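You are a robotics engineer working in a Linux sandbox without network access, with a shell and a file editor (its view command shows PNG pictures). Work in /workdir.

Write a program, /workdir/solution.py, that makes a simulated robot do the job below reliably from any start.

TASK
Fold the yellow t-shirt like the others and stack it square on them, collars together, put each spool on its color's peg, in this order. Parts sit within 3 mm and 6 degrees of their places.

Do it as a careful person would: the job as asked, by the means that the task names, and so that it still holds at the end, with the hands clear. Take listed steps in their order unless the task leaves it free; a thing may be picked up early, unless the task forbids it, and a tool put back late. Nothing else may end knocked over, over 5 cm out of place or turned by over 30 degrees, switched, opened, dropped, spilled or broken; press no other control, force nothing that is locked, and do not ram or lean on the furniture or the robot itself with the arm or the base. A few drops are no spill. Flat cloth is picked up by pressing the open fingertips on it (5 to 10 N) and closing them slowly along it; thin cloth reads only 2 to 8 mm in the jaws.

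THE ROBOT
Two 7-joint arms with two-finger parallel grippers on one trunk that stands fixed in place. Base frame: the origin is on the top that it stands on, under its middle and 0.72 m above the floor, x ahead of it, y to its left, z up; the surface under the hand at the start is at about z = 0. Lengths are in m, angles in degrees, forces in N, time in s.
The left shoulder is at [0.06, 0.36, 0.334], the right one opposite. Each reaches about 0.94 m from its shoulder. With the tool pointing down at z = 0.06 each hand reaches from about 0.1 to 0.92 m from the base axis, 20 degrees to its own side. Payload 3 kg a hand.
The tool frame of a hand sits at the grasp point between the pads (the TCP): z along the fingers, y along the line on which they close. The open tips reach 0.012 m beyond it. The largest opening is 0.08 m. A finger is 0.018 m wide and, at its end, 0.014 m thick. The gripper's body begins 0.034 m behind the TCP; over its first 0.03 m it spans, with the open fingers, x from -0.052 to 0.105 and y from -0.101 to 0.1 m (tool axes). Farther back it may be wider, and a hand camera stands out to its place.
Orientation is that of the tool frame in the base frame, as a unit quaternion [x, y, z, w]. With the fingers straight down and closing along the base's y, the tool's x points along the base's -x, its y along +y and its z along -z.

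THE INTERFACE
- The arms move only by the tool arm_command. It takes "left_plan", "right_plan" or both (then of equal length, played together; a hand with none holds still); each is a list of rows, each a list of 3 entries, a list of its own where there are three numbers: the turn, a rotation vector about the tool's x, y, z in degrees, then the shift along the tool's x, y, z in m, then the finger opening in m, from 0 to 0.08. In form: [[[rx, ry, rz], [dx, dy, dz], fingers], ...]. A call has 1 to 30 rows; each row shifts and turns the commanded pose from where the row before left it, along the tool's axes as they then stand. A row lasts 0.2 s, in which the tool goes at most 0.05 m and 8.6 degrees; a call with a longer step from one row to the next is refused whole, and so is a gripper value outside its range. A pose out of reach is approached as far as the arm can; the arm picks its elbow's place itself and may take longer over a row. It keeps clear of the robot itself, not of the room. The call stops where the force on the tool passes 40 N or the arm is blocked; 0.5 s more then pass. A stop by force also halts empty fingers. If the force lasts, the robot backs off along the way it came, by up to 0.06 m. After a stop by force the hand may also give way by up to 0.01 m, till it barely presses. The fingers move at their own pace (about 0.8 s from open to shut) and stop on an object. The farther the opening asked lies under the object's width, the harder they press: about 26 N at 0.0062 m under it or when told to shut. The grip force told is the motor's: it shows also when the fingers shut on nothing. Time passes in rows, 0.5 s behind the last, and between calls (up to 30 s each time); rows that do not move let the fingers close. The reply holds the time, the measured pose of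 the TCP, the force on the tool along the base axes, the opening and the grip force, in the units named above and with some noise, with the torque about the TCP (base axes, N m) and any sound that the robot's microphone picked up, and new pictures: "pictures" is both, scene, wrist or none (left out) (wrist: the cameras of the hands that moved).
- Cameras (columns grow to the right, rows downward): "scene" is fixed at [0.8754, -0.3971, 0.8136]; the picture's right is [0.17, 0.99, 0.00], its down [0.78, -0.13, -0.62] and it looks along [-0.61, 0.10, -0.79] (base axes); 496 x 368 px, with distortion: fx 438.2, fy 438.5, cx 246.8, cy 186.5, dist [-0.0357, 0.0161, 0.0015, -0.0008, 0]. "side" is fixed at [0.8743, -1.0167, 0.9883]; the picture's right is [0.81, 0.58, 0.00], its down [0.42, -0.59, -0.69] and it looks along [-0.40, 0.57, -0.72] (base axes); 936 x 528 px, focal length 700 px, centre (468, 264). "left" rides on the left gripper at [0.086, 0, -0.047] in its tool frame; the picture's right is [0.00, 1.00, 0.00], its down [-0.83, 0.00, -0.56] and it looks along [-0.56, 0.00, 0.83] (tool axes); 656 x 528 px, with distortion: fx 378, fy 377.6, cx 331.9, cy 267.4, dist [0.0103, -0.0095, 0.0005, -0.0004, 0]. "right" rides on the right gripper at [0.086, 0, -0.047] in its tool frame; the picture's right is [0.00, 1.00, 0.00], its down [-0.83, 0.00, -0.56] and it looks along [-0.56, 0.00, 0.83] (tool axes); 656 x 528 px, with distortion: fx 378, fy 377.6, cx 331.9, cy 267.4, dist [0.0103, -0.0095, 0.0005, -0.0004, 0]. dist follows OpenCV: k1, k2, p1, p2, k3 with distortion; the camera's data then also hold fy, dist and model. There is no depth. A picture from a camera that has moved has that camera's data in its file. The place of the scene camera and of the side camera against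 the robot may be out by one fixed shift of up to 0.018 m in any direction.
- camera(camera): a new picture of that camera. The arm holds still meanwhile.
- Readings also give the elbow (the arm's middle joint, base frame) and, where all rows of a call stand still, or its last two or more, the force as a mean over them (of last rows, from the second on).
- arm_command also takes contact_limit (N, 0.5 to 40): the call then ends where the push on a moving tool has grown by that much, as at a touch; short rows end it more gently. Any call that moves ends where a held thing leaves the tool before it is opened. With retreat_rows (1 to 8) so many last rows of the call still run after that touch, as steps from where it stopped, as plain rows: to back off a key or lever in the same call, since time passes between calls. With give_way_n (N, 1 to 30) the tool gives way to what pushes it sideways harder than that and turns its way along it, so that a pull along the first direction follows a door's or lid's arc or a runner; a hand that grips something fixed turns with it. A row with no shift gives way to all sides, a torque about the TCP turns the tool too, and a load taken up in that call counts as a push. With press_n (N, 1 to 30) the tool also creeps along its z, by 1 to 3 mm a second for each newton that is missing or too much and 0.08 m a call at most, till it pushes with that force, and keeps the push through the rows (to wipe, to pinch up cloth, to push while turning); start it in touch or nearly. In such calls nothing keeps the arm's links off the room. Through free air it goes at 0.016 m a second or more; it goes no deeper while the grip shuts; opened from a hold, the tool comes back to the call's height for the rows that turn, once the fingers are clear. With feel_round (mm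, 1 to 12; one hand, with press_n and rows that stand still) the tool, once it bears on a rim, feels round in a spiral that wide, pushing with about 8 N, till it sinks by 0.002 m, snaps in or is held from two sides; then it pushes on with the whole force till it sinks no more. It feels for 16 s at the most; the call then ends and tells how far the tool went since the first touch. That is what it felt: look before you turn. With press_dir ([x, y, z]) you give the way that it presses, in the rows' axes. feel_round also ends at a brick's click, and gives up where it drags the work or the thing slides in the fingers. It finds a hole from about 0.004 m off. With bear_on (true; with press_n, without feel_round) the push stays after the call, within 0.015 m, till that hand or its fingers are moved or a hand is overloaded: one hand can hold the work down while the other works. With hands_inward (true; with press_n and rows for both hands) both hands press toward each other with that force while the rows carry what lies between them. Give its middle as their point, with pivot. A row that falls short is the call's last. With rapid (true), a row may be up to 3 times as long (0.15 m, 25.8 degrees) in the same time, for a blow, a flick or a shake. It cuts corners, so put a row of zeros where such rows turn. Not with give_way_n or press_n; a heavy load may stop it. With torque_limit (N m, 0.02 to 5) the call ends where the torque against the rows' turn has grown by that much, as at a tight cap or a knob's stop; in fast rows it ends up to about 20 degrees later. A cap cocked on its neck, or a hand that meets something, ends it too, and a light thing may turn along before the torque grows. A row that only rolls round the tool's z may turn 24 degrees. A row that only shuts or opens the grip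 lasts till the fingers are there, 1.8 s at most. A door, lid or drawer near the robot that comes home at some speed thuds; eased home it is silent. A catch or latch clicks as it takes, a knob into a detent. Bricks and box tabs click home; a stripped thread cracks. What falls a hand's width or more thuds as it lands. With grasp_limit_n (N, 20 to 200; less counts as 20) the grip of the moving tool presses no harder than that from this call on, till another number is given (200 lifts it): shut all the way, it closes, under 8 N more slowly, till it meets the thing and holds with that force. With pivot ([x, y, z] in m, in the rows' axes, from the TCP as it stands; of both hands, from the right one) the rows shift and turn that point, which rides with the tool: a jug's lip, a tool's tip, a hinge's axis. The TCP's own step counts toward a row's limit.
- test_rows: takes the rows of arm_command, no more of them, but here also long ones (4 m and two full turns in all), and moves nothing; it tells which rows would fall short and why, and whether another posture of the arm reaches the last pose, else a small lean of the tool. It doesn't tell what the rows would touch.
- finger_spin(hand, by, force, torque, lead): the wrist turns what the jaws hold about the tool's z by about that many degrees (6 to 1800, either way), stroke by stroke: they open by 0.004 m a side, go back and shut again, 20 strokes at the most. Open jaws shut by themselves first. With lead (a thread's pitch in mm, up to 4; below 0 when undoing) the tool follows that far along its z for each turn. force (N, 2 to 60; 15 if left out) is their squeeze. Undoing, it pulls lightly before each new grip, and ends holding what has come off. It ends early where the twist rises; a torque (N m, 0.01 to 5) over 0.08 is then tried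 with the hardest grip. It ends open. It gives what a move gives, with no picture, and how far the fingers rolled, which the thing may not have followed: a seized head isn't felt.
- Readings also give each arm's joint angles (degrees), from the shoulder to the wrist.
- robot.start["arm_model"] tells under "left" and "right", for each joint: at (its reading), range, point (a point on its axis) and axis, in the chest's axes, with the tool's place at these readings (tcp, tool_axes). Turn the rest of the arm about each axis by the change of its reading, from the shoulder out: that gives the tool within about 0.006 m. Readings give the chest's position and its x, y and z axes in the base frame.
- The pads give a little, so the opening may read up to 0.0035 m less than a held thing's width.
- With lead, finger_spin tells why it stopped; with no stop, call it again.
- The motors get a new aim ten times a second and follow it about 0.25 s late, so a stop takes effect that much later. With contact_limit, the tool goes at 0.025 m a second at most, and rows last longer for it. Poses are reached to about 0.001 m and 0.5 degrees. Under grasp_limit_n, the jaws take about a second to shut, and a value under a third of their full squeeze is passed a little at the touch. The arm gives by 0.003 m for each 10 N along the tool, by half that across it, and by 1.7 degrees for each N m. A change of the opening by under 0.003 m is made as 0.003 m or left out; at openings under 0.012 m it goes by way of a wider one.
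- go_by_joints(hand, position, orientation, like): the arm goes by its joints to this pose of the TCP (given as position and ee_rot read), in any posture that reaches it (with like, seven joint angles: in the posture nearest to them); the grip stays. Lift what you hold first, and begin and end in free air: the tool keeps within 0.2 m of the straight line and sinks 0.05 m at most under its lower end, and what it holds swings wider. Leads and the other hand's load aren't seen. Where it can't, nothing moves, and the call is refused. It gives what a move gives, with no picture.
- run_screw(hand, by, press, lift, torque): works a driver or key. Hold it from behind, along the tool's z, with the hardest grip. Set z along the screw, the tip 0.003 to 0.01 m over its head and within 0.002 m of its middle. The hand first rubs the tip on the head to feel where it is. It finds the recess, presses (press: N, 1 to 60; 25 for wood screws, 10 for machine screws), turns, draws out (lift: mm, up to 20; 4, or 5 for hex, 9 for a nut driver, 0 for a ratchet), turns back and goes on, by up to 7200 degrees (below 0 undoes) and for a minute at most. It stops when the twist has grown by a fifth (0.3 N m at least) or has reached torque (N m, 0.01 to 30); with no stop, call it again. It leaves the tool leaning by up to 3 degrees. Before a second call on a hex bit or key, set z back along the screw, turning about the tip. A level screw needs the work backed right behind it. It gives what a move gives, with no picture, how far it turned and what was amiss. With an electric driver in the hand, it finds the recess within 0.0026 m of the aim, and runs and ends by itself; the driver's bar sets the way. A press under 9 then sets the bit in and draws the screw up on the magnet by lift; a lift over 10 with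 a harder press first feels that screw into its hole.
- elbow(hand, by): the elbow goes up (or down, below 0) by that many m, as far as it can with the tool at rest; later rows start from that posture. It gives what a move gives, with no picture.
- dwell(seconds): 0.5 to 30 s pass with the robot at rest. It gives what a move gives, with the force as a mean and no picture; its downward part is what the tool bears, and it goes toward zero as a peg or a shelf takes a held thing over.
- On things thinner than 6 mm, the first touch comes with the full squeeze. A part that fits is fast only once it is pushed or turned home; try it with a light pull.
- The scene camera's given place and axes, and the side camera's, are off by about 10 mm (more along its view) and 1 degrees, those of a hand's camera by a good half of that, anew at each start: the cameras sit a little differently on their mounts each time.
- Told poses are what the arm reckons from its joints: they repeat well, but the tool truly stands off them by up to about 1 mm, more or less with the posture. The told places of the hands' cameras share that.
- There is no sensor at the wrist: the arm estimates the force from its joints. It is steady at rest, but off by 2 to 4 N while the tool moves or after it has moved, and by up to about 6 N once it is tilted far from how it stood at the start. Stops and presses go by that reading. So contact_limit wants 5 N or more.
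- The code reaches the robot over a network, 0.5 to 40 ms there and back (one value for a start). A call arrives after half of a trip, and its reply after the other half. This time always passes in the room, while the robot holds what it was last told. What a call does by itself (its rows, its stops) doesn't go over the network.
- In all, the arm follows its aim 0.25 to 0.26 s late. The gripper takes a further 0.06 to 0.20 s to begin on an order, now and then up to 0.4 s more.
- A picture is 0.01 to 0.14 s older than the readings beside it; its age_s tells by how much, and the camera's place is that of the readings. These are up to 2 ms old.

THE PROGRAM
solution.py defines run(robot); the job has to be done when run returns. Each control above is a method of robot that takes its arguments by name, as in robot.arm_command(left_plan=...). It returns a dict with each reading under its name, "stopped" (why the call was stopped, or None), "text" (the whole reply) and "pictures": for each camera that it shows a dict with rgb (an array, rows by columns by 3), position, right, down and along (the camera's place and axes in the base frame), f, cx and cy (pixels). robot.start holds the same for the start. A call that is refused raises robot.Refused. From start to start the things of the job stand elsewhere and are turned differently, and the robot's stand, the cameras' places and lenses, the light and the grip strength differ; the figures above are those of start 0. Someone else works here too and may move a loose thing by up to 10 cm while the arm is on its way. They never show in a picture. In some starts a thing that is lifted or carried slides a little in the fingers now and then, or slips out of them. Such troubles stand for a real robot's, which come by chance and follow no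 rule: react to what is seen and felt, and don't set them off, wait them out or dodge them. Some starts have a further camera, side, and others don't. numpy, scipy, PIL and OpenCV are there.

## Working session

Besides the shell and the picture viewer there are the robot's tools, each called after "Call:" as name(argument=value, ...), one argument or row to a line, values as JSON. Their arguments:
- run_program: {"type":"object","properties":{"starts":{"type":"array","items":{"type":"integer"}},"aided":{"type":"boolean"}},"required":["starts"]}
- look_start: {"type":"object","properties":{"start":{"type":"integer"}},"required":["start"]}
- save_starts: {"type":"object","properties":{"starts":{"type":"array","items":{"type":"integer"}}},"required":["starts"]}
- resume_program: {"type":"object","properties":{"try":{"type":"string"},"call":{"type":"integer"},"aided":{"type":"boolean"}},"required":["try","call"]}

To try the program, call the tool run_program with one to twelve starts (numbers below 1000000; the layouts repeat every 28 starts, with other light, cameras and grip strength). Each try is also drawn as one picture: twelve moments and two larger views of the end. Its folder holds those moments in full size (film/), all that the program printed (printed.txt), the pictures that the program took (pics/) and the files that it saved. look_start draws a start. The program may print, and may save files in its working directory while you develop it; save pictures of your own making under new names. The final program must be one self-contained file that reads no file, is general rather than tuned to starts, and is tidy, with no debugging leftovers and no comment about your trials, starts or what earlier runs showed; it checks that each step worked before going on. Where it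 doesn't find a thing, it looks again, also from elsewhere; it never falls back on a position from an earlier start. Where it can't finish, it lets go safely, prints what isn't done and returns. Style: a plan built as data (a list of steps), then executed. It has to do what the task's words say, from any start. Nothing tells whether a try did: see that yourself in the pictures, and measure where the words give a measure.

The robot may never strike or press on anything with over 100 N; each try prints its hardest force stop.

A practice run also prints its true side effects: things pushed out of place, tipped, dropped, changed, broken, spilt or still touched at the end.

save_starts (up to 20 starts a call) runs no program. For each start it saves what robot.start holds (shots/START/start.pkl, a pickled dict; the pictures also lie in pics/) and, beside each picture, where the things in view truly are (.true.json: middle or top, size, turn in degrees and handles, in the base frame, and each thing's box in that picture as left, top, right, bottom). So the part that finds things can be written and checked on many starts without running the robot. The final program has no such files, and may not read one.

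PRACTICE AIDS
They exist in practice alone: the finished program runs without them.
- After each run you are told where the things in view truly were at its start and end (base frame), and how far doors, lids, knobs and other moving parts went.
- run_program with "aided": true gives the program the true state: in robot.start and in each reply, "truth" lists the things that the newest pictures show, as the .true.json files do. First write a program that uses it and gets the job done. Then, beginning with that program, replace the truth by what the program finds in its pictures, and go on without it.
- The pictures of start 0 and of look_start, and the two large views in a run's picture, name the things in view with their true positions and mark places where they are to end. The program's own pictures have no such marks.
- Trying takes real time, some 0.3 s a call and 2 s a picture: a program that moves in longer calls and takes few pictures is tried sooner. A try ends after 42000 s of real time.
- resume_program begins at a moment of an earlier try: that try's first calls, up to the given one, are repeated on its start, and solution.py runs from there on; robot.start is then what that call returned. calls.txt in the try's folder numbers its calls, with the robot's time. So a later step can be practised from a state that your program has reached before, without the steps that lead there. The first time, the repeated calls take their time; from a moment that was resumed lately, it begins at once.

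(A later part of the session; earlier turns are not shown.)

```bash
cd /workdir/dev; cat p4_cloth.py p5_fold.py
```

```text
# ---------------------------------------------------------------- finding the shirts

class Outline:
    """The outline of the largest patch of a mask on a plan."""

    def __init__(self, plan, mask):
        patches = contours_of(cv2.morphologyEx((mask & plan.seen).astype(np.uint8), cv2.MORPH_OPEN, disc(2)))
        if not patches or cv2.contourArea(patches[0]) * plan.cell ** 2 < 0.004:
            raise NotSeen("no garment is in view")
        self.plan, self.mask = plan, filled(patches[0], mask.shape)
        self.area = self.mask.sum() * plan.cell ** 2
        self.edge = plan.points(patches[0][:, 0])
        self.centre = plan.points(np.argwhere(self.mask).mean(axis=0)[::-1])
        in_sight = cv2.erode(plan.seen.astype(np.uint8), disc(3), borderValue=0)
        self.cut = (in_sight[patches[0][:, 0, 1], patches[0][:, 0, 0]] == 0).sum() > 25

    def whole(self):
        if self.cut:
            raise NotSeen("a garment is partly out of view")
        return self

    def mirror_frame(self, angles):
        """The frame on the outline's centre whose heading is its best axis of symmetry."""
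        tree = KDTree(self.edge[:, :2])

        def lopsidedness(angle):
            frame = Frame(self.centre, angle)
            s, t = frame.local(self.edge[::3]).T
            return np.minimum(tree.query(frame.point(s[:, None], -t[:, None])[:, :2])[0], 0.01).mean()

        return Frame(self.centre, min(angles, key=lopsidedness))

    def bounds(self, frame):
        """The least and the greatest s and t."""
        local = frame.local(self.edge)
        return local.min(axis=0), local.max(axis=0)

    def across(self, frame, s):
        """The t of the right and of the left edge at s."""
        local = frame.local(self.edge)
        t = local[np.abs(local[:, 0] - s) < 0.002, 1]
        if len(t) < 2:
            raise NotSeen("a garment is shorter than expected")
        return t.min(), t.max()


def yellow_outline(view, centre, z=CLOTH_HEIGHT, size=(0.7, 0.8)):
    plan = Plan(view, centre, size, z)
    return Outline(plan, is_yellow(plan.hsv))


@dataclass
class Shirt:
    """The shirt as it lay spread out; s runs from the collar to the hem."""
    frame: Frame
    length: float
    half_width: float
    sleeve_s: float
    sleeve_reach: float


def find_shirt(view, centre):
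    outline = yellow_outline(view, centre).whole()
    frame = outline.mirror_frame(np.arange(-45, 45, 0.25))
    (collar, right), (hem, left) = outline.bounds(frame)
    frame = Frame(frame.point(collar, (left + right) / 2), frame.angle)
    local = frame.local(outline.edge)
    shirt = Shirt(frame, hem - collar, np.ptp(outline.across(frame, 0.85 * (hem - collar))) / 2,
                  local[local[:, 1].argmax(), 0], (left - right) / 2)
    if shirt.sleeve_s > shirt.length / 2 or shirt.sleeve_reach < 1.2 * shirt.half_width:
        raise NotSeen("no shirt lies spread out with its collar toward the robot")
    return shirt


@dataclass
class Pile:
    """The top shirt of the pile; s runs from its middle away from the collar."""
    frame: Frame
    length: float
    width: float
    height: float


def pile_outline(view, centre, z):
    """The outline of the patch of one colour, other than yellow, that is shaped like a folded shirt."""
    plan = Plan(view, centre, (0.6, 0.6), z)
    coloured = plan.seen & (plan.hsv[..., 1] > 75) & (plan.hsv[..., 2] > 20) & ~is_yellow(plan.hsv)
    hue = plan.hsv[..., 0].astype(int)
    for band in np.argsort(-np.bincount(hue[coloured] // 10, minlength=18))[:4]:
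        mask = coloured & (np.abs((hue - 10 * band + 85) % 180 - 90) < 16)
        patches = contours_of(cv2.morphologyEx(mask.astype(np.uint8), cv2.MORPH_OPEN, disc(2)))
        if patches:
            hull = cv2.convexHull(patches[0])
            narrow, long = sorted(np.array(cv2.minAreaRect(hull)[1]) * plan.cell)
            if 0.12 < narrow and long < 0.34 and cv2.contourArea(hull) * plan.cell ** 2 > 0.85 * narrow * long:
                outline = Outline(plan, filled(hull, mask.shape))
                if not outline.cut:
                    return outline
    raise NotSeen("no pile is in view")


def level_of(first, second, centre):
    """The height at which two views of the cloth round a point agree best."""
    def agreement(z):
        a, b = (weave(Plan(view, centre, (0.14, 0.14), z)) for view in (first, second))
        return np.corrcoef(a.ravel(), b.ravel())[0, 1]

    return max(np.arange(0.01, 0.12, 0.002), key=agreement)


def find_pile(view, centre, height):
    outline = pile_outline(view, centre, height)
    frame = outline.mirror_frame(np.arange(-90, 90, 0.5))
    low, high = outline.bounds(frame)
    frame = Frame(frame.point(*(low + high) / 2), frame.angle)
    s, t = frame.local(outline.plan.points(np.argwhere(outline.mask)[:, ::-1])).T
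    brightness = outline.plan.hsv[..., 2][outline.mask]
    if brightness[s < -0.05].mean() > brightness[s > 0.05].mean():     # the collar makes its end the darker one
        frame.angle += 180
    return Pile(frame, *(high - low), height)


# ---------------------------------------------------------------- folding

REST = {"left": Pose(np.array([0.45, 0.30, 0.30]), down(0, 20), FULL_OPENING),
        "right": Pose(np.array([0.47, -0.50, 0.30]), down(0, 20), FULL_OPENING)}
SIDES = {"left": 1, "right": -1}
PRESS = 7.0                 # N on the cloth while it is pinched up
BITE = 0.028                # how much of an edge goes into the jaws
LANDING_HEIGHT = 0.04       # a fold is let go this high, so that the hand's body stays over the spools
STRIP_SHIFT = 0.045         # the strip is made this far left of the shirt's middle, away from the spools
NEAR_PITCH = {"left": 12.0, "right": 0.0}       # the left hand works at the collar, close to its own shoulder


@dataclass
class Job:
    """What is known of the scene."""
    rig: Rig
    middle: np.ndarray = None
    shirt: Shirt = None
    pile: Pile = None
    outline: Outline = None
    pegs: list = ()
    spools: dict = field(default_factory=dict)

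    def cloth(self):
        """The yellow shirt's outline on the table; it is looked at anew after each touch."""
        if self.outline is None:
            self.rig.move({"right": [REST["right"]]})
            self.outline = self.rig.search("left", lookouts(self.middle, 0.53),
                                           lambda view: yellow_outline(view, self.middle).whole())
        return self.outline

    def half_strip(self):
        return self.pile.width / 2 + K['half']


def raise_hands(job):
    rig = job.rig
    rig.attempt({hand: [Pose(at_height(rig.pose(hand).position, max(rig.pose(hand).position[2], 0.18)))] for hand in HANDS})


def rest_hands(job):
    for hand in HANDS:
        job.rig.move({hand: [REST[hand]]})


def lay_cloth_down(job):
    """After a failure: lower what the hands still hold, let it go and take them up."""
    rig, job.outline = job.rig, None
    holding = [hand for hand in HANDS if rig.asked[hand] < 0.012]
    if any(rig.pose(hand).opening > 0.001 for hand in holding):
        rig.attempt({hand: [Pose(at_height(rig.pose(hand).position, min(rig.pose(hand).position[2], 0.08)))] for hand in holding},
                    contact_limit=10)
    rig.attempt({hand: [Pose(opening=max(rig.asked[hand], 0.04)), Pose(), Pose()] for hand in HANDS})
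    raise_hands(job)


def locate_shirt(job):
    ahead = np.array([0.365, -0.08, 0.0])
    job.rig.move({"right": [REST["right"]]})
    job.middle = job.rig.search("left", lookouts(ahead, 0.53), lambda view: yellow_outline(view, ahead).centre)


def learn_mount(job, hand):
    """Work out how the hand's camera sits on its mount, from views of the spread shirt."""
    rig, spot = job.rig, job.middle + [0.035, 0, 0]
    rig.move({other: [REST[other]] for other in HANDS if other != hand})
    views = []
    for yaw, pitch, away in ((0, 25, 0.45), (35, 20, 0.27), (0, 0, 0.24), (-80, 15, 0.25)):
        rig.attempt({hand: [aimed_at(spot, away, down(yaw * SIDES[hand], pitch))]})
        views.append(rig.look(hand))
    mount, misfit = fit_mount(views, spot, CLOTH_HEIGHT)
    rig.move({hand: [REST[hand]]})
    if misfit > 0.0006:
        raise StepFailed("the views of the shirt do not agree")
    rig.mounts[hand] = mount


def measure_pile(job):
    rig, beside = job.rig, job.middle + [0.03, 0.38, 0]
    centre = rig.search("left", lookouts(beside, 0.45), lambda view: pile_outline(view, beside, 0.04).centre)
    first = rig.look("left")
    job.pile = rig.search("left", lookouts(centre - [0, 0.04, 0], 0.38),
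                          lambda view: find_pile(view, centre, level_of(first, view, centre)))


def measure_shirt(job):
    job.shirt = job.rig.search("left", lookouts(job.middle, 0.53), lambda view: find_shirt(view, job.middle))
    job.middle = job.shirt.frame.point(job.shirt.length / 2, 0)


def check_hold(rig, hands):
    empty = [hand for hand in hands if rig.pose(hand).opening < 0.001]
    if empty:
        raise StepFailed(f"the {empty[0]} hand has no cloth")


def pinch(job, holds, slide):
    """Press the open fingertips on the cloth at the holds and shut them, sliding by that much meanwhile."""
    rig, job.outline = job.rig, None
    rig.move({hand: [hold] for hand, hold in holds.items()})
    for _ in range(4):
        rig.move({hand: [Pose()] * 5 for hand in holds}, press_n=PRESS)
        if all(rig.reply[hand + "_ft_force"][2] > 0.7 * PRESS for hand in holds):
            break
    shares = np.linspace(0, 1, 6)[1:]
    rig.attempt({hand: [rig.shifted(hand, share * slide + 1e-5 * UP, hold.opening + share * (0.012 - hold.opening))
                        for share in shares] for hand, hold in holds.items()}, press_n=PRESS)
    rig.move({hand: [rig.shifted(hand, 0.003 * UP), Pose(opening=0.0), Pose(), Pose()] for hand in holds})


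def hover(rig, holds, height):
    rig.move({hand: [replace(hold, position=hold.position + height * UP)] for hand, hold in holds.items()})


def pinch_left_edge(job, edges, roll=0):
    """Pinch the shirt's left edge at each hand's (s, t); returns the t at which each hand then holds it."""
    frame, opening, holds, held = job.shirt.frame, 0.042, {}, {}
    for hand, (s, t) in edges.items():
        off_pile = np.abs(job.pile.frame.local(frame.point(s, t))) - [job.pile.length / 2, job.pile.width / 2]
        room = np.linalg.norm(np.maximum(off_pile, 0)) - 0.032
        held[hand] = t + min(opening - BITE, room) - opening
        holds[hand] = tip_at(frame.point(s, held[hand] + opening / 2, 0.007), down(frame.angle, NEAR_PITCH[hand], roll), opening)
    hover(job.rig, holds, 0.07)
    pinch(job, holds, -(opening - 0.012) / 2 * heading(frame.angle + 90))
    check_hold(job.rig, holds)
    return {hand: frame.local(job.rig.pose(hand).position)[1] for hand in holds}


@dataclass
class Swing:
    """One hand's part in a fold: it holds the cloth at s, that far from the fold's line at t."""
    s: float
    line: float
    radius: float


def swing_paths(frame, swings, stages):
    return {hand: [tip_at(frame.point(swing.s, swing.line + out * swing.radius, max(up * swing.radius, LANDING_HEIGHT)),
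                          down(frame.angle, pitch[hand == "right"], roll)) for out, up, pitch, roll in stages]
            for hand, swing in swings.items()}


# The stages of a swing: way left of the line and height (both in radii), the left and right hand's pitch, and roll.
RISE = [(0.55, 0.6, (10, 6), 0), (0, 0.95, (5, 12), 0)]
DRAG = [(0.52, 0.85, (26, 0), 0), (0, 0.95, (18, 0), -12)]
FALL = [(-0.6, 0.6, (5, 12), 10), (-0.9, 0, (5, 12), 20)]


def release(rig, hands, onward):
    """Let the cloth go, and draw the fingers on and out from under it."""
    check_hold(rig, hands)
    rig.move({hand: [Pose(opening=0.03), rig.shifted(hand, onward + 0.01 * UP), rig.shifted(hand, onward + 0.07 * UP)]
              for hand in hands}, step=0.025)


def land(job, swings):
    """Bring the held edge down to the right of the fold's line, let it go and take the hands away."""
    rig, frame = job.rig, job.shirt.frame
    rig.move(swing_paths(frame, swings, FALL), step=0.025)
    release(rig, swings, -0.035 * heading(frame.angle + 90))
    rig.move({hand: [Pose(at_height(rig.pose(hand).position, 0.15), down(0, 8))] for hand in swings})


def loose_edges(job):
    """Where the left edge still lies beyond the first fold's line: (s, t) by the hand that takes it."""
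    shirt, outline = job.shirt, job.cloth()
    stations = {"left": shirt.sleeve_s + 0.022, "right": shirt.length - 0.023}
    edges = {hand: (s, outline.across(shirt.frame, s)[1]) for hand, s in stations.items()}
    return {hand: (s, t) for hand, (s, t) in edges.items() if t > job.half_strip() + 0.03}


def fold_side_in(job):
    edges = loose_edges(job)
    if edges:
        held, line = pinch_left_edge(job, edges), job.half_strip() - K['deep']
        swings = {hand: Swing(s, line, max(held[hand] - line, 0.02)) for hand, (s, _) in edges.items()}
        job.rig.move(swing_paths(job.shirt.frame, swings, RISE), step=0.025)
        check_hold(job.rig, swings)
        land(job, swings)
    if loose_edges(job):
        raise StepFailed("the left side is not folded in")


def right_edges(job, outlines):
    """The t of the right sleeve's tip (by the left hand's outline) and of the right side near the hem."""
    shirt = job.shirt
    sleeve = shirt.frame.local(outlines["left"].edge)
    return {"left": sleeve[sleeve[:, 0] < shirt.length / 2, 1].min(),
            "right": outlines["right"].across(shirt.frame, shirt.length - 0.04)[0]}


def turn_over(job):
    """Lift the folded left edge, draw the shirt to the left and lay it face up on its right side."""
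    rig, shirt, frame, outline = job.rig, job.shirt, job.shirt.frame, job.cloth()
    stations = {"left": 0.07, "right": shirt.length - 0.033}
    crease = job.half_strip() + K['deep']
    flaps = {"left": shirt.sleeve_reach - crease, "right": shirt.half_width - crease}
    before = right_edges(job, dict.fromkeys(HANDS, outline))
    held = pinch_left_edge(job, {hand: (s, outline.across(frame, s)[1]) for hand, s in stations.items()}, K['roll'])
    swings = {hand: Swing(s, STRIP_SHIFT + job.half_strip(), held[hand] - before[hand] - flaps[hand])
              for hand, s in stations.items()}
    rig.move({hand: [rig.shifted(hand, 0.04 * UP)] + path for hand, path in swing_paths(frame, swings, DRAG).items()},
             step=0.03)
    check_hold(rig, HANDS)
    after = right_edges(job, {hand: yellow_outline(rig.look(hand), job.middle) for hand in HANDS})
    for hand, swing in swings.items():
        swing.line = after[hand] + flaps[hand]
    land(job, swings)


def strip_frame(job):
    """The frame along the middle of the folded strip, from its collar end, and the strip's length."""
    outline, frame = job.cloth(), job.shirt.frame
    (collar, _), (hem, _) = outline.bounds(frame)
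    near, far = (frame.point(s, np.mean(outline.across(frame, s))) for s in (collar + 0.05, hem - 0.04))
    frame = Frame(near, math.degrees(math.atan2(far[1] - near[1], far[0] - near[0])))
    (collar, _), (hem, _) = outline.bounds(frame)
    return Frame(frame.point(collar, 0), frame.angle), hem - collar


def crosswise(frame, hand, out, back=0.0):
    """The jaws close along the frame's heading; the wrist leans outward, and the fingers back toward the collar."""
    return down(frame.angle - 90 * SIDES[hand], -out, -back * SIDES[hand])


def laying_paths(job, spread, hang, back, right_out, right_back):
    """Paths that touch the hanging ends down at the pile's collar end and lay the fold at its other end."""
    pile = job.pile
    near, far, top = -pile.length / 2, pile.length / 2, pile.height
    stages = [(near - K['drag'], top + hang + 0.015, 0), (near - K['drag'] + 0.005, top + hang - 0.025, 0),
              (-0.005 - K['drag'], top + 0.55 * hang, 0.5), (far - 0.02 - K['drag'], top + 0.03, 1), (far - 0.02, top + 0.025, 1)]
    leans = {"left": (K['lean1'], 0), "right": (right_out, right_back)}
    return {hand: [tip_at(pile.frame.point(s, spread[hand], z),
                          crosswise(pile.frame, hand, out, back + share * (last - back))) for s, z, share in stages]
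            for hand, (out, last) in leans.items()}


def stack(job):
    """Lift the strip by its middle and lay it, folded in half, on the pile."""
    rig = job.rig
    frame, length = strip_frame(job)
    hang = length / 2 + 0.006
    spread = np.ptp(job.cloth().across(frame, hang + 0.03)) / 2 - K['inset']
    rig.move({hand: [tip_at(frame.point(hang, side * 0.2, 0.17), crosswise(frame, hand, K['lean0']))] for hand, side in SIDES.items()})
    for outward in (0.0, 0.008, 0.016):
        holds = {hand: tip_at(frame.point(hang, side * (spread + outward), 0.011), crosswise(frame, hand, K['lean0']), 0.05)
                 for hand, side in SIDES.items() if not 0.0055 < rig.pose(hand).opening < 0.02}
        if holds:
            if outward: print("   thin", [round(rig.pose(h).opening, 4) for h in HANDS])  # DEV
            if outward:
                rig.move({hand: [Pose(opening=0.05)] for hand in holds})
            hover(rig, holds, 0.01 if outward else 0.07)
            pinch(job, holds, np.zeros(3))
    rig.move({hand: [rig.shifted(hand, 0.03 * UP)] for hand in HANDS}, step=0.02)
    check_hold(rig, HANDS)
    spread = {hand: frame.local(rig.pose(hand).position + rig.pose(hand).rotation.apply([0, 0, TIP]))[1] for hand in HANDS}
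    print("   gaps", [round(rig.pose(h).opening, 4) for h in HANDS], "spread", np.round(list(spread.values()), 3))  # DEV
    rise = [(0.3, 0.5 * hang), (0.9, 0.9 * hang), (1.0, job.pile.height + hang + 0.015)]
    rig.move({hand: [tip_at(frame.point(hang - share * K['peel'], spread[hand], z), crosswise(frame, hand, K['lean1'], 20 * share))
                     for share, z in rise] for hand, side in SIDES.items()}, step=0.03)
    shot(rig)  # DEV
    for back, right_lean in itertools.product(K['backs'], ((K['lean1'], 0), (K['lean1'], -20), (40, -15), (45, -30))):
        paths = laying_paths(job, spread, hang, back, *right_lean)
        onward = 0.02 * heading(job.pile.frame.angle)
        if rig.can_follow({hand: path + [Pose(path[-1].position + 1.5 * onward + 0.08 * UP)] for hand, path in paths.items()}):
            break
    else:
        raise StepFailed("the pile is out of reach")
    print("   lean", back, right_lean)  # DEV
    rig.move({hand: path[:1] + [Pose()] * 3 for hand, path in paths.items()}, step=0.03)
    check_hold(rig, HANDS); shot(rig)  # DEV
    rig.move({hand: path[1:] for hand, path in paths.items()}, step=0.025)
    release(rig, HANDS, onward)
    rig.move({hand: [tip_at(job.pile.frame.point(0.03, side * 0.18, 0.22), down(-45 * side, 0))] for hand, side in SIDES.items()})


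def check_stack(job):
    pile = job.pile
    job.rig.move({"right": [REST["right"]]})
    outline = job.rig.search("left", lookouts(pile.frame.origin, 0.45),
                             lambda view: yellow_outline(view, pile.frame.origin, pile.height + 0.02, (0.5, 0.5)).whole())
    low, high = outline.bounds(pile.frame)
    half = np.array([pile.length, pile.width]) / 2
    print("   packet", (low + half).round(3), (high - half).round(3), [np.round(outline.across(pile.frame, s), 3) for s in (-0.07, 0.07)])  # DEV
    if max(np.abs(low + half).max(), np.abs(high - half).max()) > 0.025:
        raise StepFailed("the folded shirt is not square on the pile")
```

```bash
cd /workdir/dev; cat p6_parts.py p7_spools.py
```

```text
# ---------------------------------------------------------------- finding spools and pegs

SPOOL_RADIUS, SPOOL_HEIGHT = 0.0155, 0.044
DISC_RADIUS, BOARD_HEIGHT, PEG_HEIGHT = 0.021, 0.021, 0.057     # each peg stands on a disc of its colour
WOOD_TINT = np.array([0.25, -0.45])                             # of a spool's flanges, against white
SPOKES = np.array([heading(angle) for angle in range(0, 360, 4)])


def ring(centre, radii):
    return centre + SPOKES[:, None] * np.reshape(radii, (-1, 1))


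def fit_circle(view, centre, radius):
    """The centre of the level circle of that radius near a point, and the share of its rim that shows."""
    for slack in (0.004, 0.0015):
        radii = np.arange(radius - slack, radius + slack, 0.0001)
        rgb, seen = view.sample(ring(centre, radii))
        change = np.linalg.norm(gaussian_filter1d(rgb.astype(float), 3, axis=1, order=1), axis=2)
        usable = seen.all(axis=1) & (change.max(axis=1) > 0.8)
        if usable.sum() < 20:
            return centre, 0.0
        rim = SPOKES[usable, :2] * radii[change.argmax(axis=1)][usable, None]
        fit = least_squares(lambda shift: np.linalg.norm(rim - shift, axis=1) - radius, np.zeros(2),
                            loss="cauchy", f_scale=slack / 6, x_scale=0.001)
        centre = centre + np.append(fit.x, 0)
    return centre, (np.abs(fit.fun) < 0.0006).sum() / len(SPOKES)


def peaks(plan, score, least, apart):
    """The places where the score is over least and the best within apart."""
    best = cv2.dilate(score, disc(round(apart / plan.cell)))
    found = []
    for point in plan.points(np.argwhere((score == best) & (score > least))[:, ::-1]):
        if all(distance(point, other) > apart for other in found):
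            found.append(point)
    return found


def local_mean(values, region):
    return cv2.filter2D(values.astype(np.float32), -1, (region / region.sum()).astype(np.float32))


def ring_mean(plan, values, inner, outer):
    reach = math.ceil(outer / plan.cell)
    radii = np.hypot(*np.mgrid[-reach:reach + 1, -reach:reach + 1]) * plan.cell
    return local_mean(values, (radii >= inner) & (radii <= outer))


def is_wood(hsv):
    return (hsv[..., 0] >= 7) & (hsv[..., 0] <= 27) & (hsv[..., 1] > 55) & (hsv[..., 2] > 70)


def spool_tops(view, centre, floor, size=(0.6, 1.0)):
    """The tops of the spools that stand at that height: light wooden discs with a dark hole."""
    plan = Plan(view, centre, size, floor + SPOOL_HEIGHT)
    bright = plan.hsv[..., 2]
    hole = 1 - ring_mean(plan, bright, 0, 0.002) / (ring_mean(plan, bright, 0.007, 0.012) + 1)
    wooden = ring_mean(plan, is_wood(plan.hsv) & plan.seen, 0.007, 0.012)
    tops = []
    for point in peaks(plan, hole * (wooden > 0.8) * plan.seen, 0.3, 0.015):
        top, share = fit_circle(view, point, SPOOL_RADIUS)
        if share > 0.45 and distance(top, point) < 0.0025:
            tops.append(top)
    return tops


def seen_at(view, points, z):
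    """Where the lines of sight to points cross the level plane at height z."""
    return points + (view.position - points) * ((z - points[..., 2:]) / (view.position[2] - points[..., 2:]))


def tint(colour):
    """A colour's leaning to red and to blue, whatever its brightness."""
    levels = np.log(np.asarray(colour, np.float32) + 4)
    return levels[..., [0, 2]] - levels[..., [1]]


@dataclass(eq=False)
class Spool:
    """A loose spool; if it lies on its side, angle is the heading of its axis."""
    middle: np.ndarray
    angle: float = None

    @property
    def top(self):
        return self.middle + (SPOOL_HEIGHT / 2 if self.angle is None else SPOOL_RADIUS) * UP

    def thread(self, view, spools):
        """The colours of its thread, where no spool's top hides it."""
        if self.angle is None:
            toward = at_height(view.position - self.middle, 0)
            facing = SPOKES[SPOKES @ toward > 0.75 * np.linalg.norm(toward)]
            points = self.middle + 0.9 * SPOOL_RADIUS * facing[:, None] + np.linspace(-0.013, 0.011, 25)[:, None] * UP
        else:
            s, t = np.mgrid[-10:11, -5:6][..., None] * 0.001
            points = Frame(self.middle, self.angle).point(s, t, self.top[2] - 0.003)
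        rgb, seen = view.sample(points)
        for top, depth in itertools.product([spool.top for spool in spools if spool.angle is None], (0, 0.006)):
            seen &= np.linalg.norm((seen_at(view, points, top[2] - depth) - top)[..., :2], axis=-1) > SPOOL_RADIUS + 0.0005
        return rgb[seen]


def lying_spools(view, centre, floor, size, white, standing):
    """The spools that lie on their side at that height: two wooden flanges with no wood between or beside them."""
    plan = Plan(view, centre, size, floor + 1.4 * SPOOL_RADIUS, cell=0.0015)
    wood = np.clip((0.36 - np.linalg.norm(tint(plan.rgb) - tint(white) - WOOD_TINT, axis=2)) / 0.15, 0, 1)
    wood = (wood * np.clip(plan.hsv[..., 2] / white.max() * 7 - 2.2, 0, 1) * plan.seen).astype(np.float32)
    for top in standing:
        ends = plan.cells(seen_at(view, np.array([top, top - SPOOL_HEIGHT * UP]), plan.z))
        cv2.line(wood, *ends.round().astype(int).tolist(), 0, round(2.4 * SPOOL_RADIUS / plan.cell))
    grid, angles, scores = np.moveaxis(np.mgrid[-20:21, -20:21], 0, -1) * plan.cell, range(-90, 90, 6), []
    for angle in angles:
        s, t = np.moveaxis(Frame(np.zeros(2), angle).local(grid), -1, 0)
        flanges = [(np.abs(s - end) < 0.0018) & (np.abs(t) < 0.0145) for end in (-0.02, 0.02)]
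        bare = (np.abs(s) < 0.014) & (np.abs(t) < 0.02) | (np.abs(s) < 0.022) & (np.abs(np.abs(t) - 0.02) < 0.002)
        scores.append(np.minimum(*(local_mean(wood, flange) for flange in flanges)) - 1.5 * local_mean(wood, bare))
    best = np.argmax(scores, axis=0)
    return [Spool(at_height(point, floor + SPOOL_RADIUS), angles[best[tuple(plan.cells(point).round().astype(int)[::-1])]])
            for point in peaks(plan, np.max(scores, axis=0), 0.35, 0.028)]


@dataclass(eq=False)
class Peg:
    foot: np.ndarray
    colour: np.ndarray
    filled: bool = False

    @property
    def name(self):
        hue, saturation, _ = cv2.cvtColor(np.uint8([[self.colour]]), cv2.COLOR_RGB2HSV)[0, 0].astype(int)
        hues = {"red": 0, "orange": 15, "yellow": 28, "green": 65, "blue": 108, "purple": 140}
        return "white" if saturation < 70 else min(hues, key=lambda name: abs((hue - hues[name] + 90) % 180 - 90))


def find_pegs(view, centre):
    """The pegs' feet and colours: bright discs on a dark board."""
    plan = Plan(view, centre, (0.6, 0.6), BOARD_HEIGHT)
    bright = plan.hsv[..., 2]
    step = 1 - ring_mean(plan, bright, DISC_RADIUS + 0.001, DISC_RADIUS + 0.004) / (
        ring_mean(plan, bright, DISC_RADIUS - 0.004, DISC_RADIUS - 0.001) + 1)
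    fits = [fit_circle(view, point, DISC_RADIUS) for point in peaks(plan, step * plan.seen, 0.2, DISC_RADIUS)]
    return [Peg(foot, np.median(view.sample(ring(foot, [0.012, 0.015, 0.018]))[0], axis=(0, 1)))
            for foot, share in fits if share > 0.6]


def palest(pegs):
    return min((peg.colour for peg in pegs), key=lambda colour: np.linalg.norm(tint(colour)))


def match_colours(threads, pegs):
    """The index of the thread that belongs to each empty peg; thread is paler than paint, the more so seen aslant."""
    white, empty = tint(palest(pegs)), [peg for peg in pegs if not peg.filled]
    strengths = np.linspace(0.3, 1.0, 15)[:, None]
    unlike = np.array([[np.linalg.norm(tint(thread) - white - strengths * (tint(peg.colour) - white), axis=1).min()
                        for thread in threads] for peg in empty]).reshape(len(empty), len(threads))
    return {empty[row]: column for row, column in zip(*linear_sum_assignment(unlike ** 2)) if unlike[row, column] < 0.45}


# ---------------------------------------------------------------- spools

SPOOL_PITCH = 30.0          # leaning the fingers back lets the right hand reach the pegs close to its shoulder
SPOOL_OPENING = 0.044
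GRIP_DEPTH = 0.007          # the TCP's depth under a standing spool's top
CARRY_HEIGHT = 0.113        # of the TCP: a carried spool's foot then clears the spools on the pegs
STANDING_TURN = 70.0        # a spool that is turned up this far from lying settles on its foot
HAND_UNDERSIDE = np.array(  # points on the lower faces of the hand and its camera, in the tool frame
    [(x, y, -0.034) for x in (-0.024, 0.024) for y in np.linspace(-0.1, 0.1, 15)]
    + [(-0.052, y, -0.055) for y in np.linspace(-0.04, 0.04, 5)]
    + [(x, y, -0.034) for x in np.linspace(0.045, 0.105, 5) for y in (-0.022, 0, 0.022)])


def board_middle(job):
    return np.mean([peg.foot for peg in job.pegs], axis=0)


def floor_at(job, point):
    """The height of what lies under a point: the board or the table."""
    return BOARD_HEIGHT if min(distance(point, peg.foot) for peg in job.pegs) < 0.043 else 0.0


def free_spot(job):
    """A clear place on the table for a spool: where the shirt lay."""
    return job.middle + [0.05, 0, -job.middle[2]]


def measure_pegs(job):
    def whole_board(view):
        pegs = find_pegs(view, near)
        if len(pegs) < max(count, 1):
            raise NotSeen("the pegs are not all in view")
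        return pegs

    rig, near, count = job.rig, job.middle + [-0.05, -0.38, 0], 0
    rig.move({"left": [REST["left"]]})
    pegs = rig.search("right", lookouts(near, 0.4), whole_board)
    near, count = np.mean([peg.foot for peg in pegs], axis=0), len(pegs)
    job.pegs = sorted(rig.search("right", lookouts(near, 0.27), whole_board), key=lambda peg: peg.foot[0])


def follow_board(job, view):
    """The board is loose: move the pegs to where the view shows it now. Returns the pegs that it shows."""
    shown = {peg: found.foot for found in find_pegs(view, board_middle(job)) for peg in job.pegs
             if not peg.filled and found.name == peg.name and np.linalg.norm(tint(found.colour) - tint(peg.colour)) < 0.4}
    if shown:
        was, now = np.array([peg.foot for peg in shown]), np.array(list(shown.values()))
        a, b = ((points - points.mean(axis=0)) @ [1, 1j, 0] for points in (was, now))
        turn = Rotation.from_rotvec(np.angle(np.vdot(a, b)) * UP)
        for peg in job.pegs:
            peg.foot = shown.get(peg, now.mean(axis=0) + turn.apply(peg.foot - was.mean(axis=0)))
    return shown


def standing_tops(job, view, centre, size=(0.6, 1.0)):
    """The tops of all upright spools in a view: on the table, on the board and on the pegs."""
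    return [top for floor in (0.0, BOARD_HEIGHT) for top in spool_tops(view, centre, floor, size) if floor_at(job, top) == floor]


def loose_spools(job, view, centre, size=(0.6, 1.0), lying=False):
    """The spools in a view that stand off the pegs, or those that lie."""
    tops = standing_tops(job, view, centre, size)
    if not lying:
        return [Spool(top - SPOOL_HEIGHT / 2 * UP) for top in tops if all(distance(top, peg.foot) > 0.012 for peg in job.pegs)]
    tops += [peg.foot + SPOOL_HEIGHT * UP for peg in job.pegs if peg.filled]
    return [spool for floor in (0.0, BOARD_HEIGHT) for spool in lying_spools(view, centre, floor, size, palest(job.pegs), tops)
            if floor_at(job, spool.middle) == floor]


def confirmed(sightings):
    """The spools that were sighted more than once in the same place."""
    spools = []
    for first, second in itertools.combinations(sightings, 2):
        if (distance(first.middle, second.middle) < (0.005 if first.angle is None else 0.012)
                and all(distance(first.middle, spool.middle) > 0.025 for spool in spools)):
            spools.append(first)
    return spools


def review_board(job):
    """Find the board again, and see which pegs bear a spool."""
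    def find(view):
        shown = follow_board(job, view)
        tops = spool_tops(view, board_middle(job), BOARD_HEIGHT)
        if not shown and not tops:
            raise NotSeen("the board is not in view")
        for peg in job.pegs:
            peg.filled |= peg not in shown and any(distance(top, peg.foot) < 0.008 for top in tops)

    job.rig.move({"left": [REST["left"]]})
    job.rig.search("right", lookouts(board_middle(job) + [0.02, 0, 0], 0.33), find)


def survey(job):
    """Find the loose spools, and tell by their thread which peg each belongs to."""
    review_board(job)
    rig, area = job.rig, at_height(board_middle(job), 0.02) + [0.17, 0, 0]
    wanted, centre = sum(not peg.filled for peg in job.pegs), area + [-0.08, 0.15, 0]
    poses = [overlooking(area + [0.02, 0, 0], 0.46)]
    poses += [aimed_at(area + [0.01, 0, 0], 0.38, down(0, 28, roll)) for roll in (30, -30)]
    poses += [overlooking(area + [x, y, 0], z) for x, y, z in
              ((-0.1, -0.08, 0.36), (-0.14, 0.08, 0.36), (0, 0.3, 0.46), (-0.06, 0.42, 0.46))]
    views, upright, lying = [], [], []
    job.spools = {}
    for pose in poses:
        if len(job.spools) == wanted:
            break
        rig.attempt({"right": [pose]})
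        views.append(rig.look("right"))
        upright += loose_spools(job, views[-1], centre)
        if len(views) >= 3:
            spools = confirmed(upright)
            if len(spools) < wanted:
                lying += [loose_spools(job, view, centre, lying=True) for view in views[len(lying):]]
                spools += confirmed(sum(lying, []))
            threads = {spool: np.concatenate([spool.thread(view, spools) for view in views]) for spool in spools}
            spools = [spool for spool in spools if len(threads[spool]) > 100]
            matches = match_colours([np.median(threads[spool], axis=0) for spool in spools], job.pegs)
            job.spools = {peg: spools[index] for peg, index in matches.items()}
    print("    survey", len(views), [(p.name[:2], s.middle.round(3).tolist(), s.angle) for p, s in job.spools.items() if s.angle is not None or s.middle[2] > 0.03], wanted - len(job.spools))  # DEV


def clearance(job, pose, spared=None):
    """How near the hand at that pose comes to the table, the board, a peg or a spool."""
    fingers = [(x, side * (pose.opening / 2 + y), z) for x in (-0.009, 0.009) for side in (-1, 1)
               for y, z in ((0, TIP), (0.015, TIP), (0.022, -0.006))]
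    points = pose.position + pose.rotation.apply(np.vstack([fingers, HAND_UNDERSIDE]))
    posts = [(peg.foot, 0.032) for peg in job.pegs]
    posts += [(peg.foot + SPOOL_HEIGHT * UP, SPOOL_RADIUS) if peg.filled else (at_height(peg.foot, PEG_HEIGHT), 0.004)
              for peg in job.pegs]
    posts += [(spool.top, SPOOL_RADIUS if spool.angle is None else 0.026) for spool in job.spools.values() if spool is not spared]
    return min(points[:, 2].min(), *(np.maximum(np.linalg.norm((points - top)[:, :2], axis=1) - radius, points[:, 2] - top[2]).min()
                                     for top, radius in posts))


def raised(pose, height):
    return replace(pose, position=pose.position + height * UP)


def best_pose(job, poses, enough, spared=None):
    """The first of the poses that has enough room round the hand, else the roomiest, and that the hand can come down to."""
    for pose in sorted(poses, key=lambda pose: -min(clearance(job, pose, spared), enough))[:40]:
        if job.rig.can_follow({"right": [raised(pose, 0.06), pose]}):
            return pose
    raise StepFailed("a place is out of reach")


def upright_grips(position):
    """The poses that hold a standing spool at a position, the least turned first."""
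    return [Pose(position, down(yaw, SPOOL_PITCH), SPOOL_OPENING) for yaw in sorted(range(-100, 61, 10), key=lambda yaw: abs(yaw + 21))]


def check_grip(rig):
    if rig.pose("right").opening < 0.02:
        raise StepFailed("the spool is not in the fingers")


def grasp(rig, grip):
    rig.move({"right": [raised(grip, 0.025)]})
    rig.move({"right": [grip]}, contact_limit=10)
    rig.move({"right": [Pose(opening=grip.opening - 0.01), Pose(opening=0.0), Pose()]})
    check_grip(rig)


def set_down(rig, pose):
    """Carry what the right hand holds to a pose, lower it till it touches and let go."""
    rig.move({"right": [Pose(at_height(rig.pose("right").position, CARRY_HEIGHT + 0.02))]}, step=0.03)
    rig.move({"right": [Pose(at_height(pose.position, CARRY_HEIGHT + 0.02)), Pose(rotation=pose.rotation),
                        Pose(pose.position + 0.02 * UP)]}, step=0.03)
    check_grip(rig)
    rig.attempt({"right": [Pose(pose.position - 0.004 * UP)]}, contact_limit=6)
    back = -0.03 * pose.rotation.apply([0, 0, 1])
    rig.move({"right": [Pose(opening=rig.pose("right").opening + 0.014), Pose(), Pose(), Pose(), rig.shifted("right", back),
                        rig.shifted("right", back + 0.1 * UP), Pose(rotation=down(0, SPOOL_PITCH))]}, step=0.03)


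def lying_grips(spool):
    """The poses that take a lying spool across (near the end on the camera's side) or by its ends, and their pitch."""
    grips = []
    for pitch, roll, turn in itertools.product((-4, 15, 30), (0, 12, -12, 22, -22), (0, 180)):
        place = spool.middle - 0.009 * heading(spool.angle + turn) + 0.004 * UP
        grips.append((Pose(place, down(spool.angle + turn, pitch, roll), SPOOL_OPENING), pitch))
    for pitch, turn in itertools.product((0, 20, 40), (90, -90)):
        grips.append((Pose(spool.middle + 0.004 * UP, down(spool.angle + turn, pitch), 0.056), pitch))
    return grips


def move_lying_spool(job, peg):
    """Take a lying spool to the free spot, and stand it up there if the grip allows."""
    def nearest(view):
        near = loose_spools(job, view, rough.middle, (0.1, 0.1), lying=True)
        if not near:
            raise NotSeen("the lying spool is no longer where it was")
        return min(near, key=lambda spool: distance(spool.middle, rough.middle))

    rig, rough = job.rig, job.spools.pop(peg)
    spool = rig.search("right", lookouts(rough.middle, 0.25), nearest)
    grips = lying_grips(spool)
    grip = best_pose(job, [pose for pose, _ in grips], 0.002)
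    pitch = next(pitch for pose, pitch in grips if pose is grip)
    print("    lying", spool.middle.round(3), spool.angle, "pitch", pitch, "open", grip.opening, "room %.3f" % clearance(job, grip))  # DEV
    if clearance(job, grip) < -0.004:
        raise StepFailed("there is no room for the hand round the lying spool")
    rig.move({"right": [Pose(at_height(grip.position, 0.16), grip.rotation, grip.opening)]})
    grasp(rig, grip)
    stands = pitch < 0
    place = free_spot(job) + (0.034 if stands else SPOOL_RADIUS + 0.004) * UP
    pose = best_pose(job, [Pose(place, down(yaw, pitch + STANDING_TURN * stands), SPOOL_OPENING) for yaw in (-70, -90, -50, -110)], 0.002)
    set_down(rig, pose)
    job.spools[peg] = (Spool(at_height(place, SPOOL_HEIGHT / 2)) if stands else
                       Spool(at_height(place, SPOOL_RADIUS), angle=0.0))


def pick_spool(job, peg):
    """Grip the peg's standing spool and lift it; returns where its top is in the tool frame."""
    rig, spool = job.rig, job.spools[peg]
    grip = best_pose(job, upright_grips(spool.top - GRIP_DEPTH * UP), 0.008, spool)
    rig.move({"right": [Pose(at_height(grip.position, 0.13), grip.rotation, grip.opening), raised(grip, 0.045)]})
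    seen = loose_spools(job, rig.look("right"), spool.middle, (0.2, 0.2))
    target = min(seen, key=lambda other: distance(other.middle, spool.middle), default=None)
    if target is None or distance(target.middle, spool.middle) > 0.018 or any(
            min(distance(other.middle, known.middle) for known in job.spools.values()) > 0.018 for other in seen):
        raise NotSeen("the spools no longer stand where they did")
    spool.middle = target.middle
    grasp(rig, replace(grip, position=spool.top - GRIP_DEPTH * UP))
    del job.spools[peg]
    hand = rig.pose("right")
    rig.move({"right": [Pose(at_height(hand.position, CARRY_HEIGHT))]}, step=0.03)
    return hand.rotation.inv().apply(spool.top - hand.position) * [1, 0, 1]


def seat_spool(job, peg, hold):
    """Bring the held spool over its peg from the board's front, lower it home and let go."""
    rig = job.rig
    seat = replace(best_pose(job, upright_grips(peg.foot + (SPOOL_HEIGHT - GRIP_DEPTH) * UP), 0.008), opening=None)
    front = np.array([max(other.foot[0] for other in job.pegs) + 0.07, peg.foot[1], CARRY_HEIGHT])
    aside = at_height(peg.foot - 0.03 * seat.rotation.apply([1, 0, 0]), CARRY_HEIGHT)
    carry(rig, peg, [Pose(front, seat.rotation), Pose(aside)])  # DEV
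    if peg not in follow_board(job, rig.look("right")) or distance(peg.foot, seat.position) > 0.02:
        raise NotSeen("the peg is no longer where it was")
    check_grip(rig)
    seat.position = peg.foot + SPOOL_HEIGHT * UP - seat.rotation.apply(hold)
    rig.move({"right": [raised(seat, 0.055), raised(seat, 0.046)]}, step=0.02)
    rig.attempt({"right": [raised(seat, -0.002)]}, contact_limit=6)
    for width in (2, 5):
        if rig.pose("right").position[2] > seat.position[2] + 0.02:
            print("    feel", width, round(rig.pose("right").position[2] - seat.position[2], 4))  # DEV
            rig.attempt({"right": [Pose()] * 10}, press_n=8, feel_round=width, press_dir=seat.rotation.inv().apply(-UP).tolist())
    if rig.pose("right").position[2] > seat.position[2] + 0.02:
        raise StepFailed("the spool does not go on the peg")
    rig.move({"right": [Pose(opening=0.04), Pose(), rig.shifted("right", 0.06 * UP)]}, step=0.03)
    if not any(distance(top, peg.foot) < 0.012 for top in spool_tops(rig.look("right"), peg.foot, BOARD_HEIGHT, (0.06, 0.06))):
        raise StepFailed("the spool does not sit on the peg")
    peg.filled = True


def put_on_peg(job, peg):
    if peg not in job.spools:
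        survey(job)
    if peg.filled:
        return
    if peg not in job.spools:
        raise NotSeen("the spool is nowhere to be seen")
    for _ in range(2):
        if job.spools[peg].angle is not None:
            move_lying_spool(job, peg)
    if job.spools[peg].angle is not None:
        raise StepFailed("the spool could not be stood up")
    seat_spool(job, peg, pick_spool(job, peg))


def put_spool_away(job):
    """After a failure: set a spool that is still held down on the table, and forget where the spools were."""
    rig = job.rig
    if rig.asked["right"] < 0.02 < rig.pose("right").opening:
        set_down(rig, Pose(free_spot(job) + (SPOOL_HEIGHT - GRIP_DEPTH) * UP, down(-20, SPOOL_PITCH)))
    rig.attempt({"right": [Pose(at_height(rig.pose("right").position, 0.18))]})
    job.spools = {}
```

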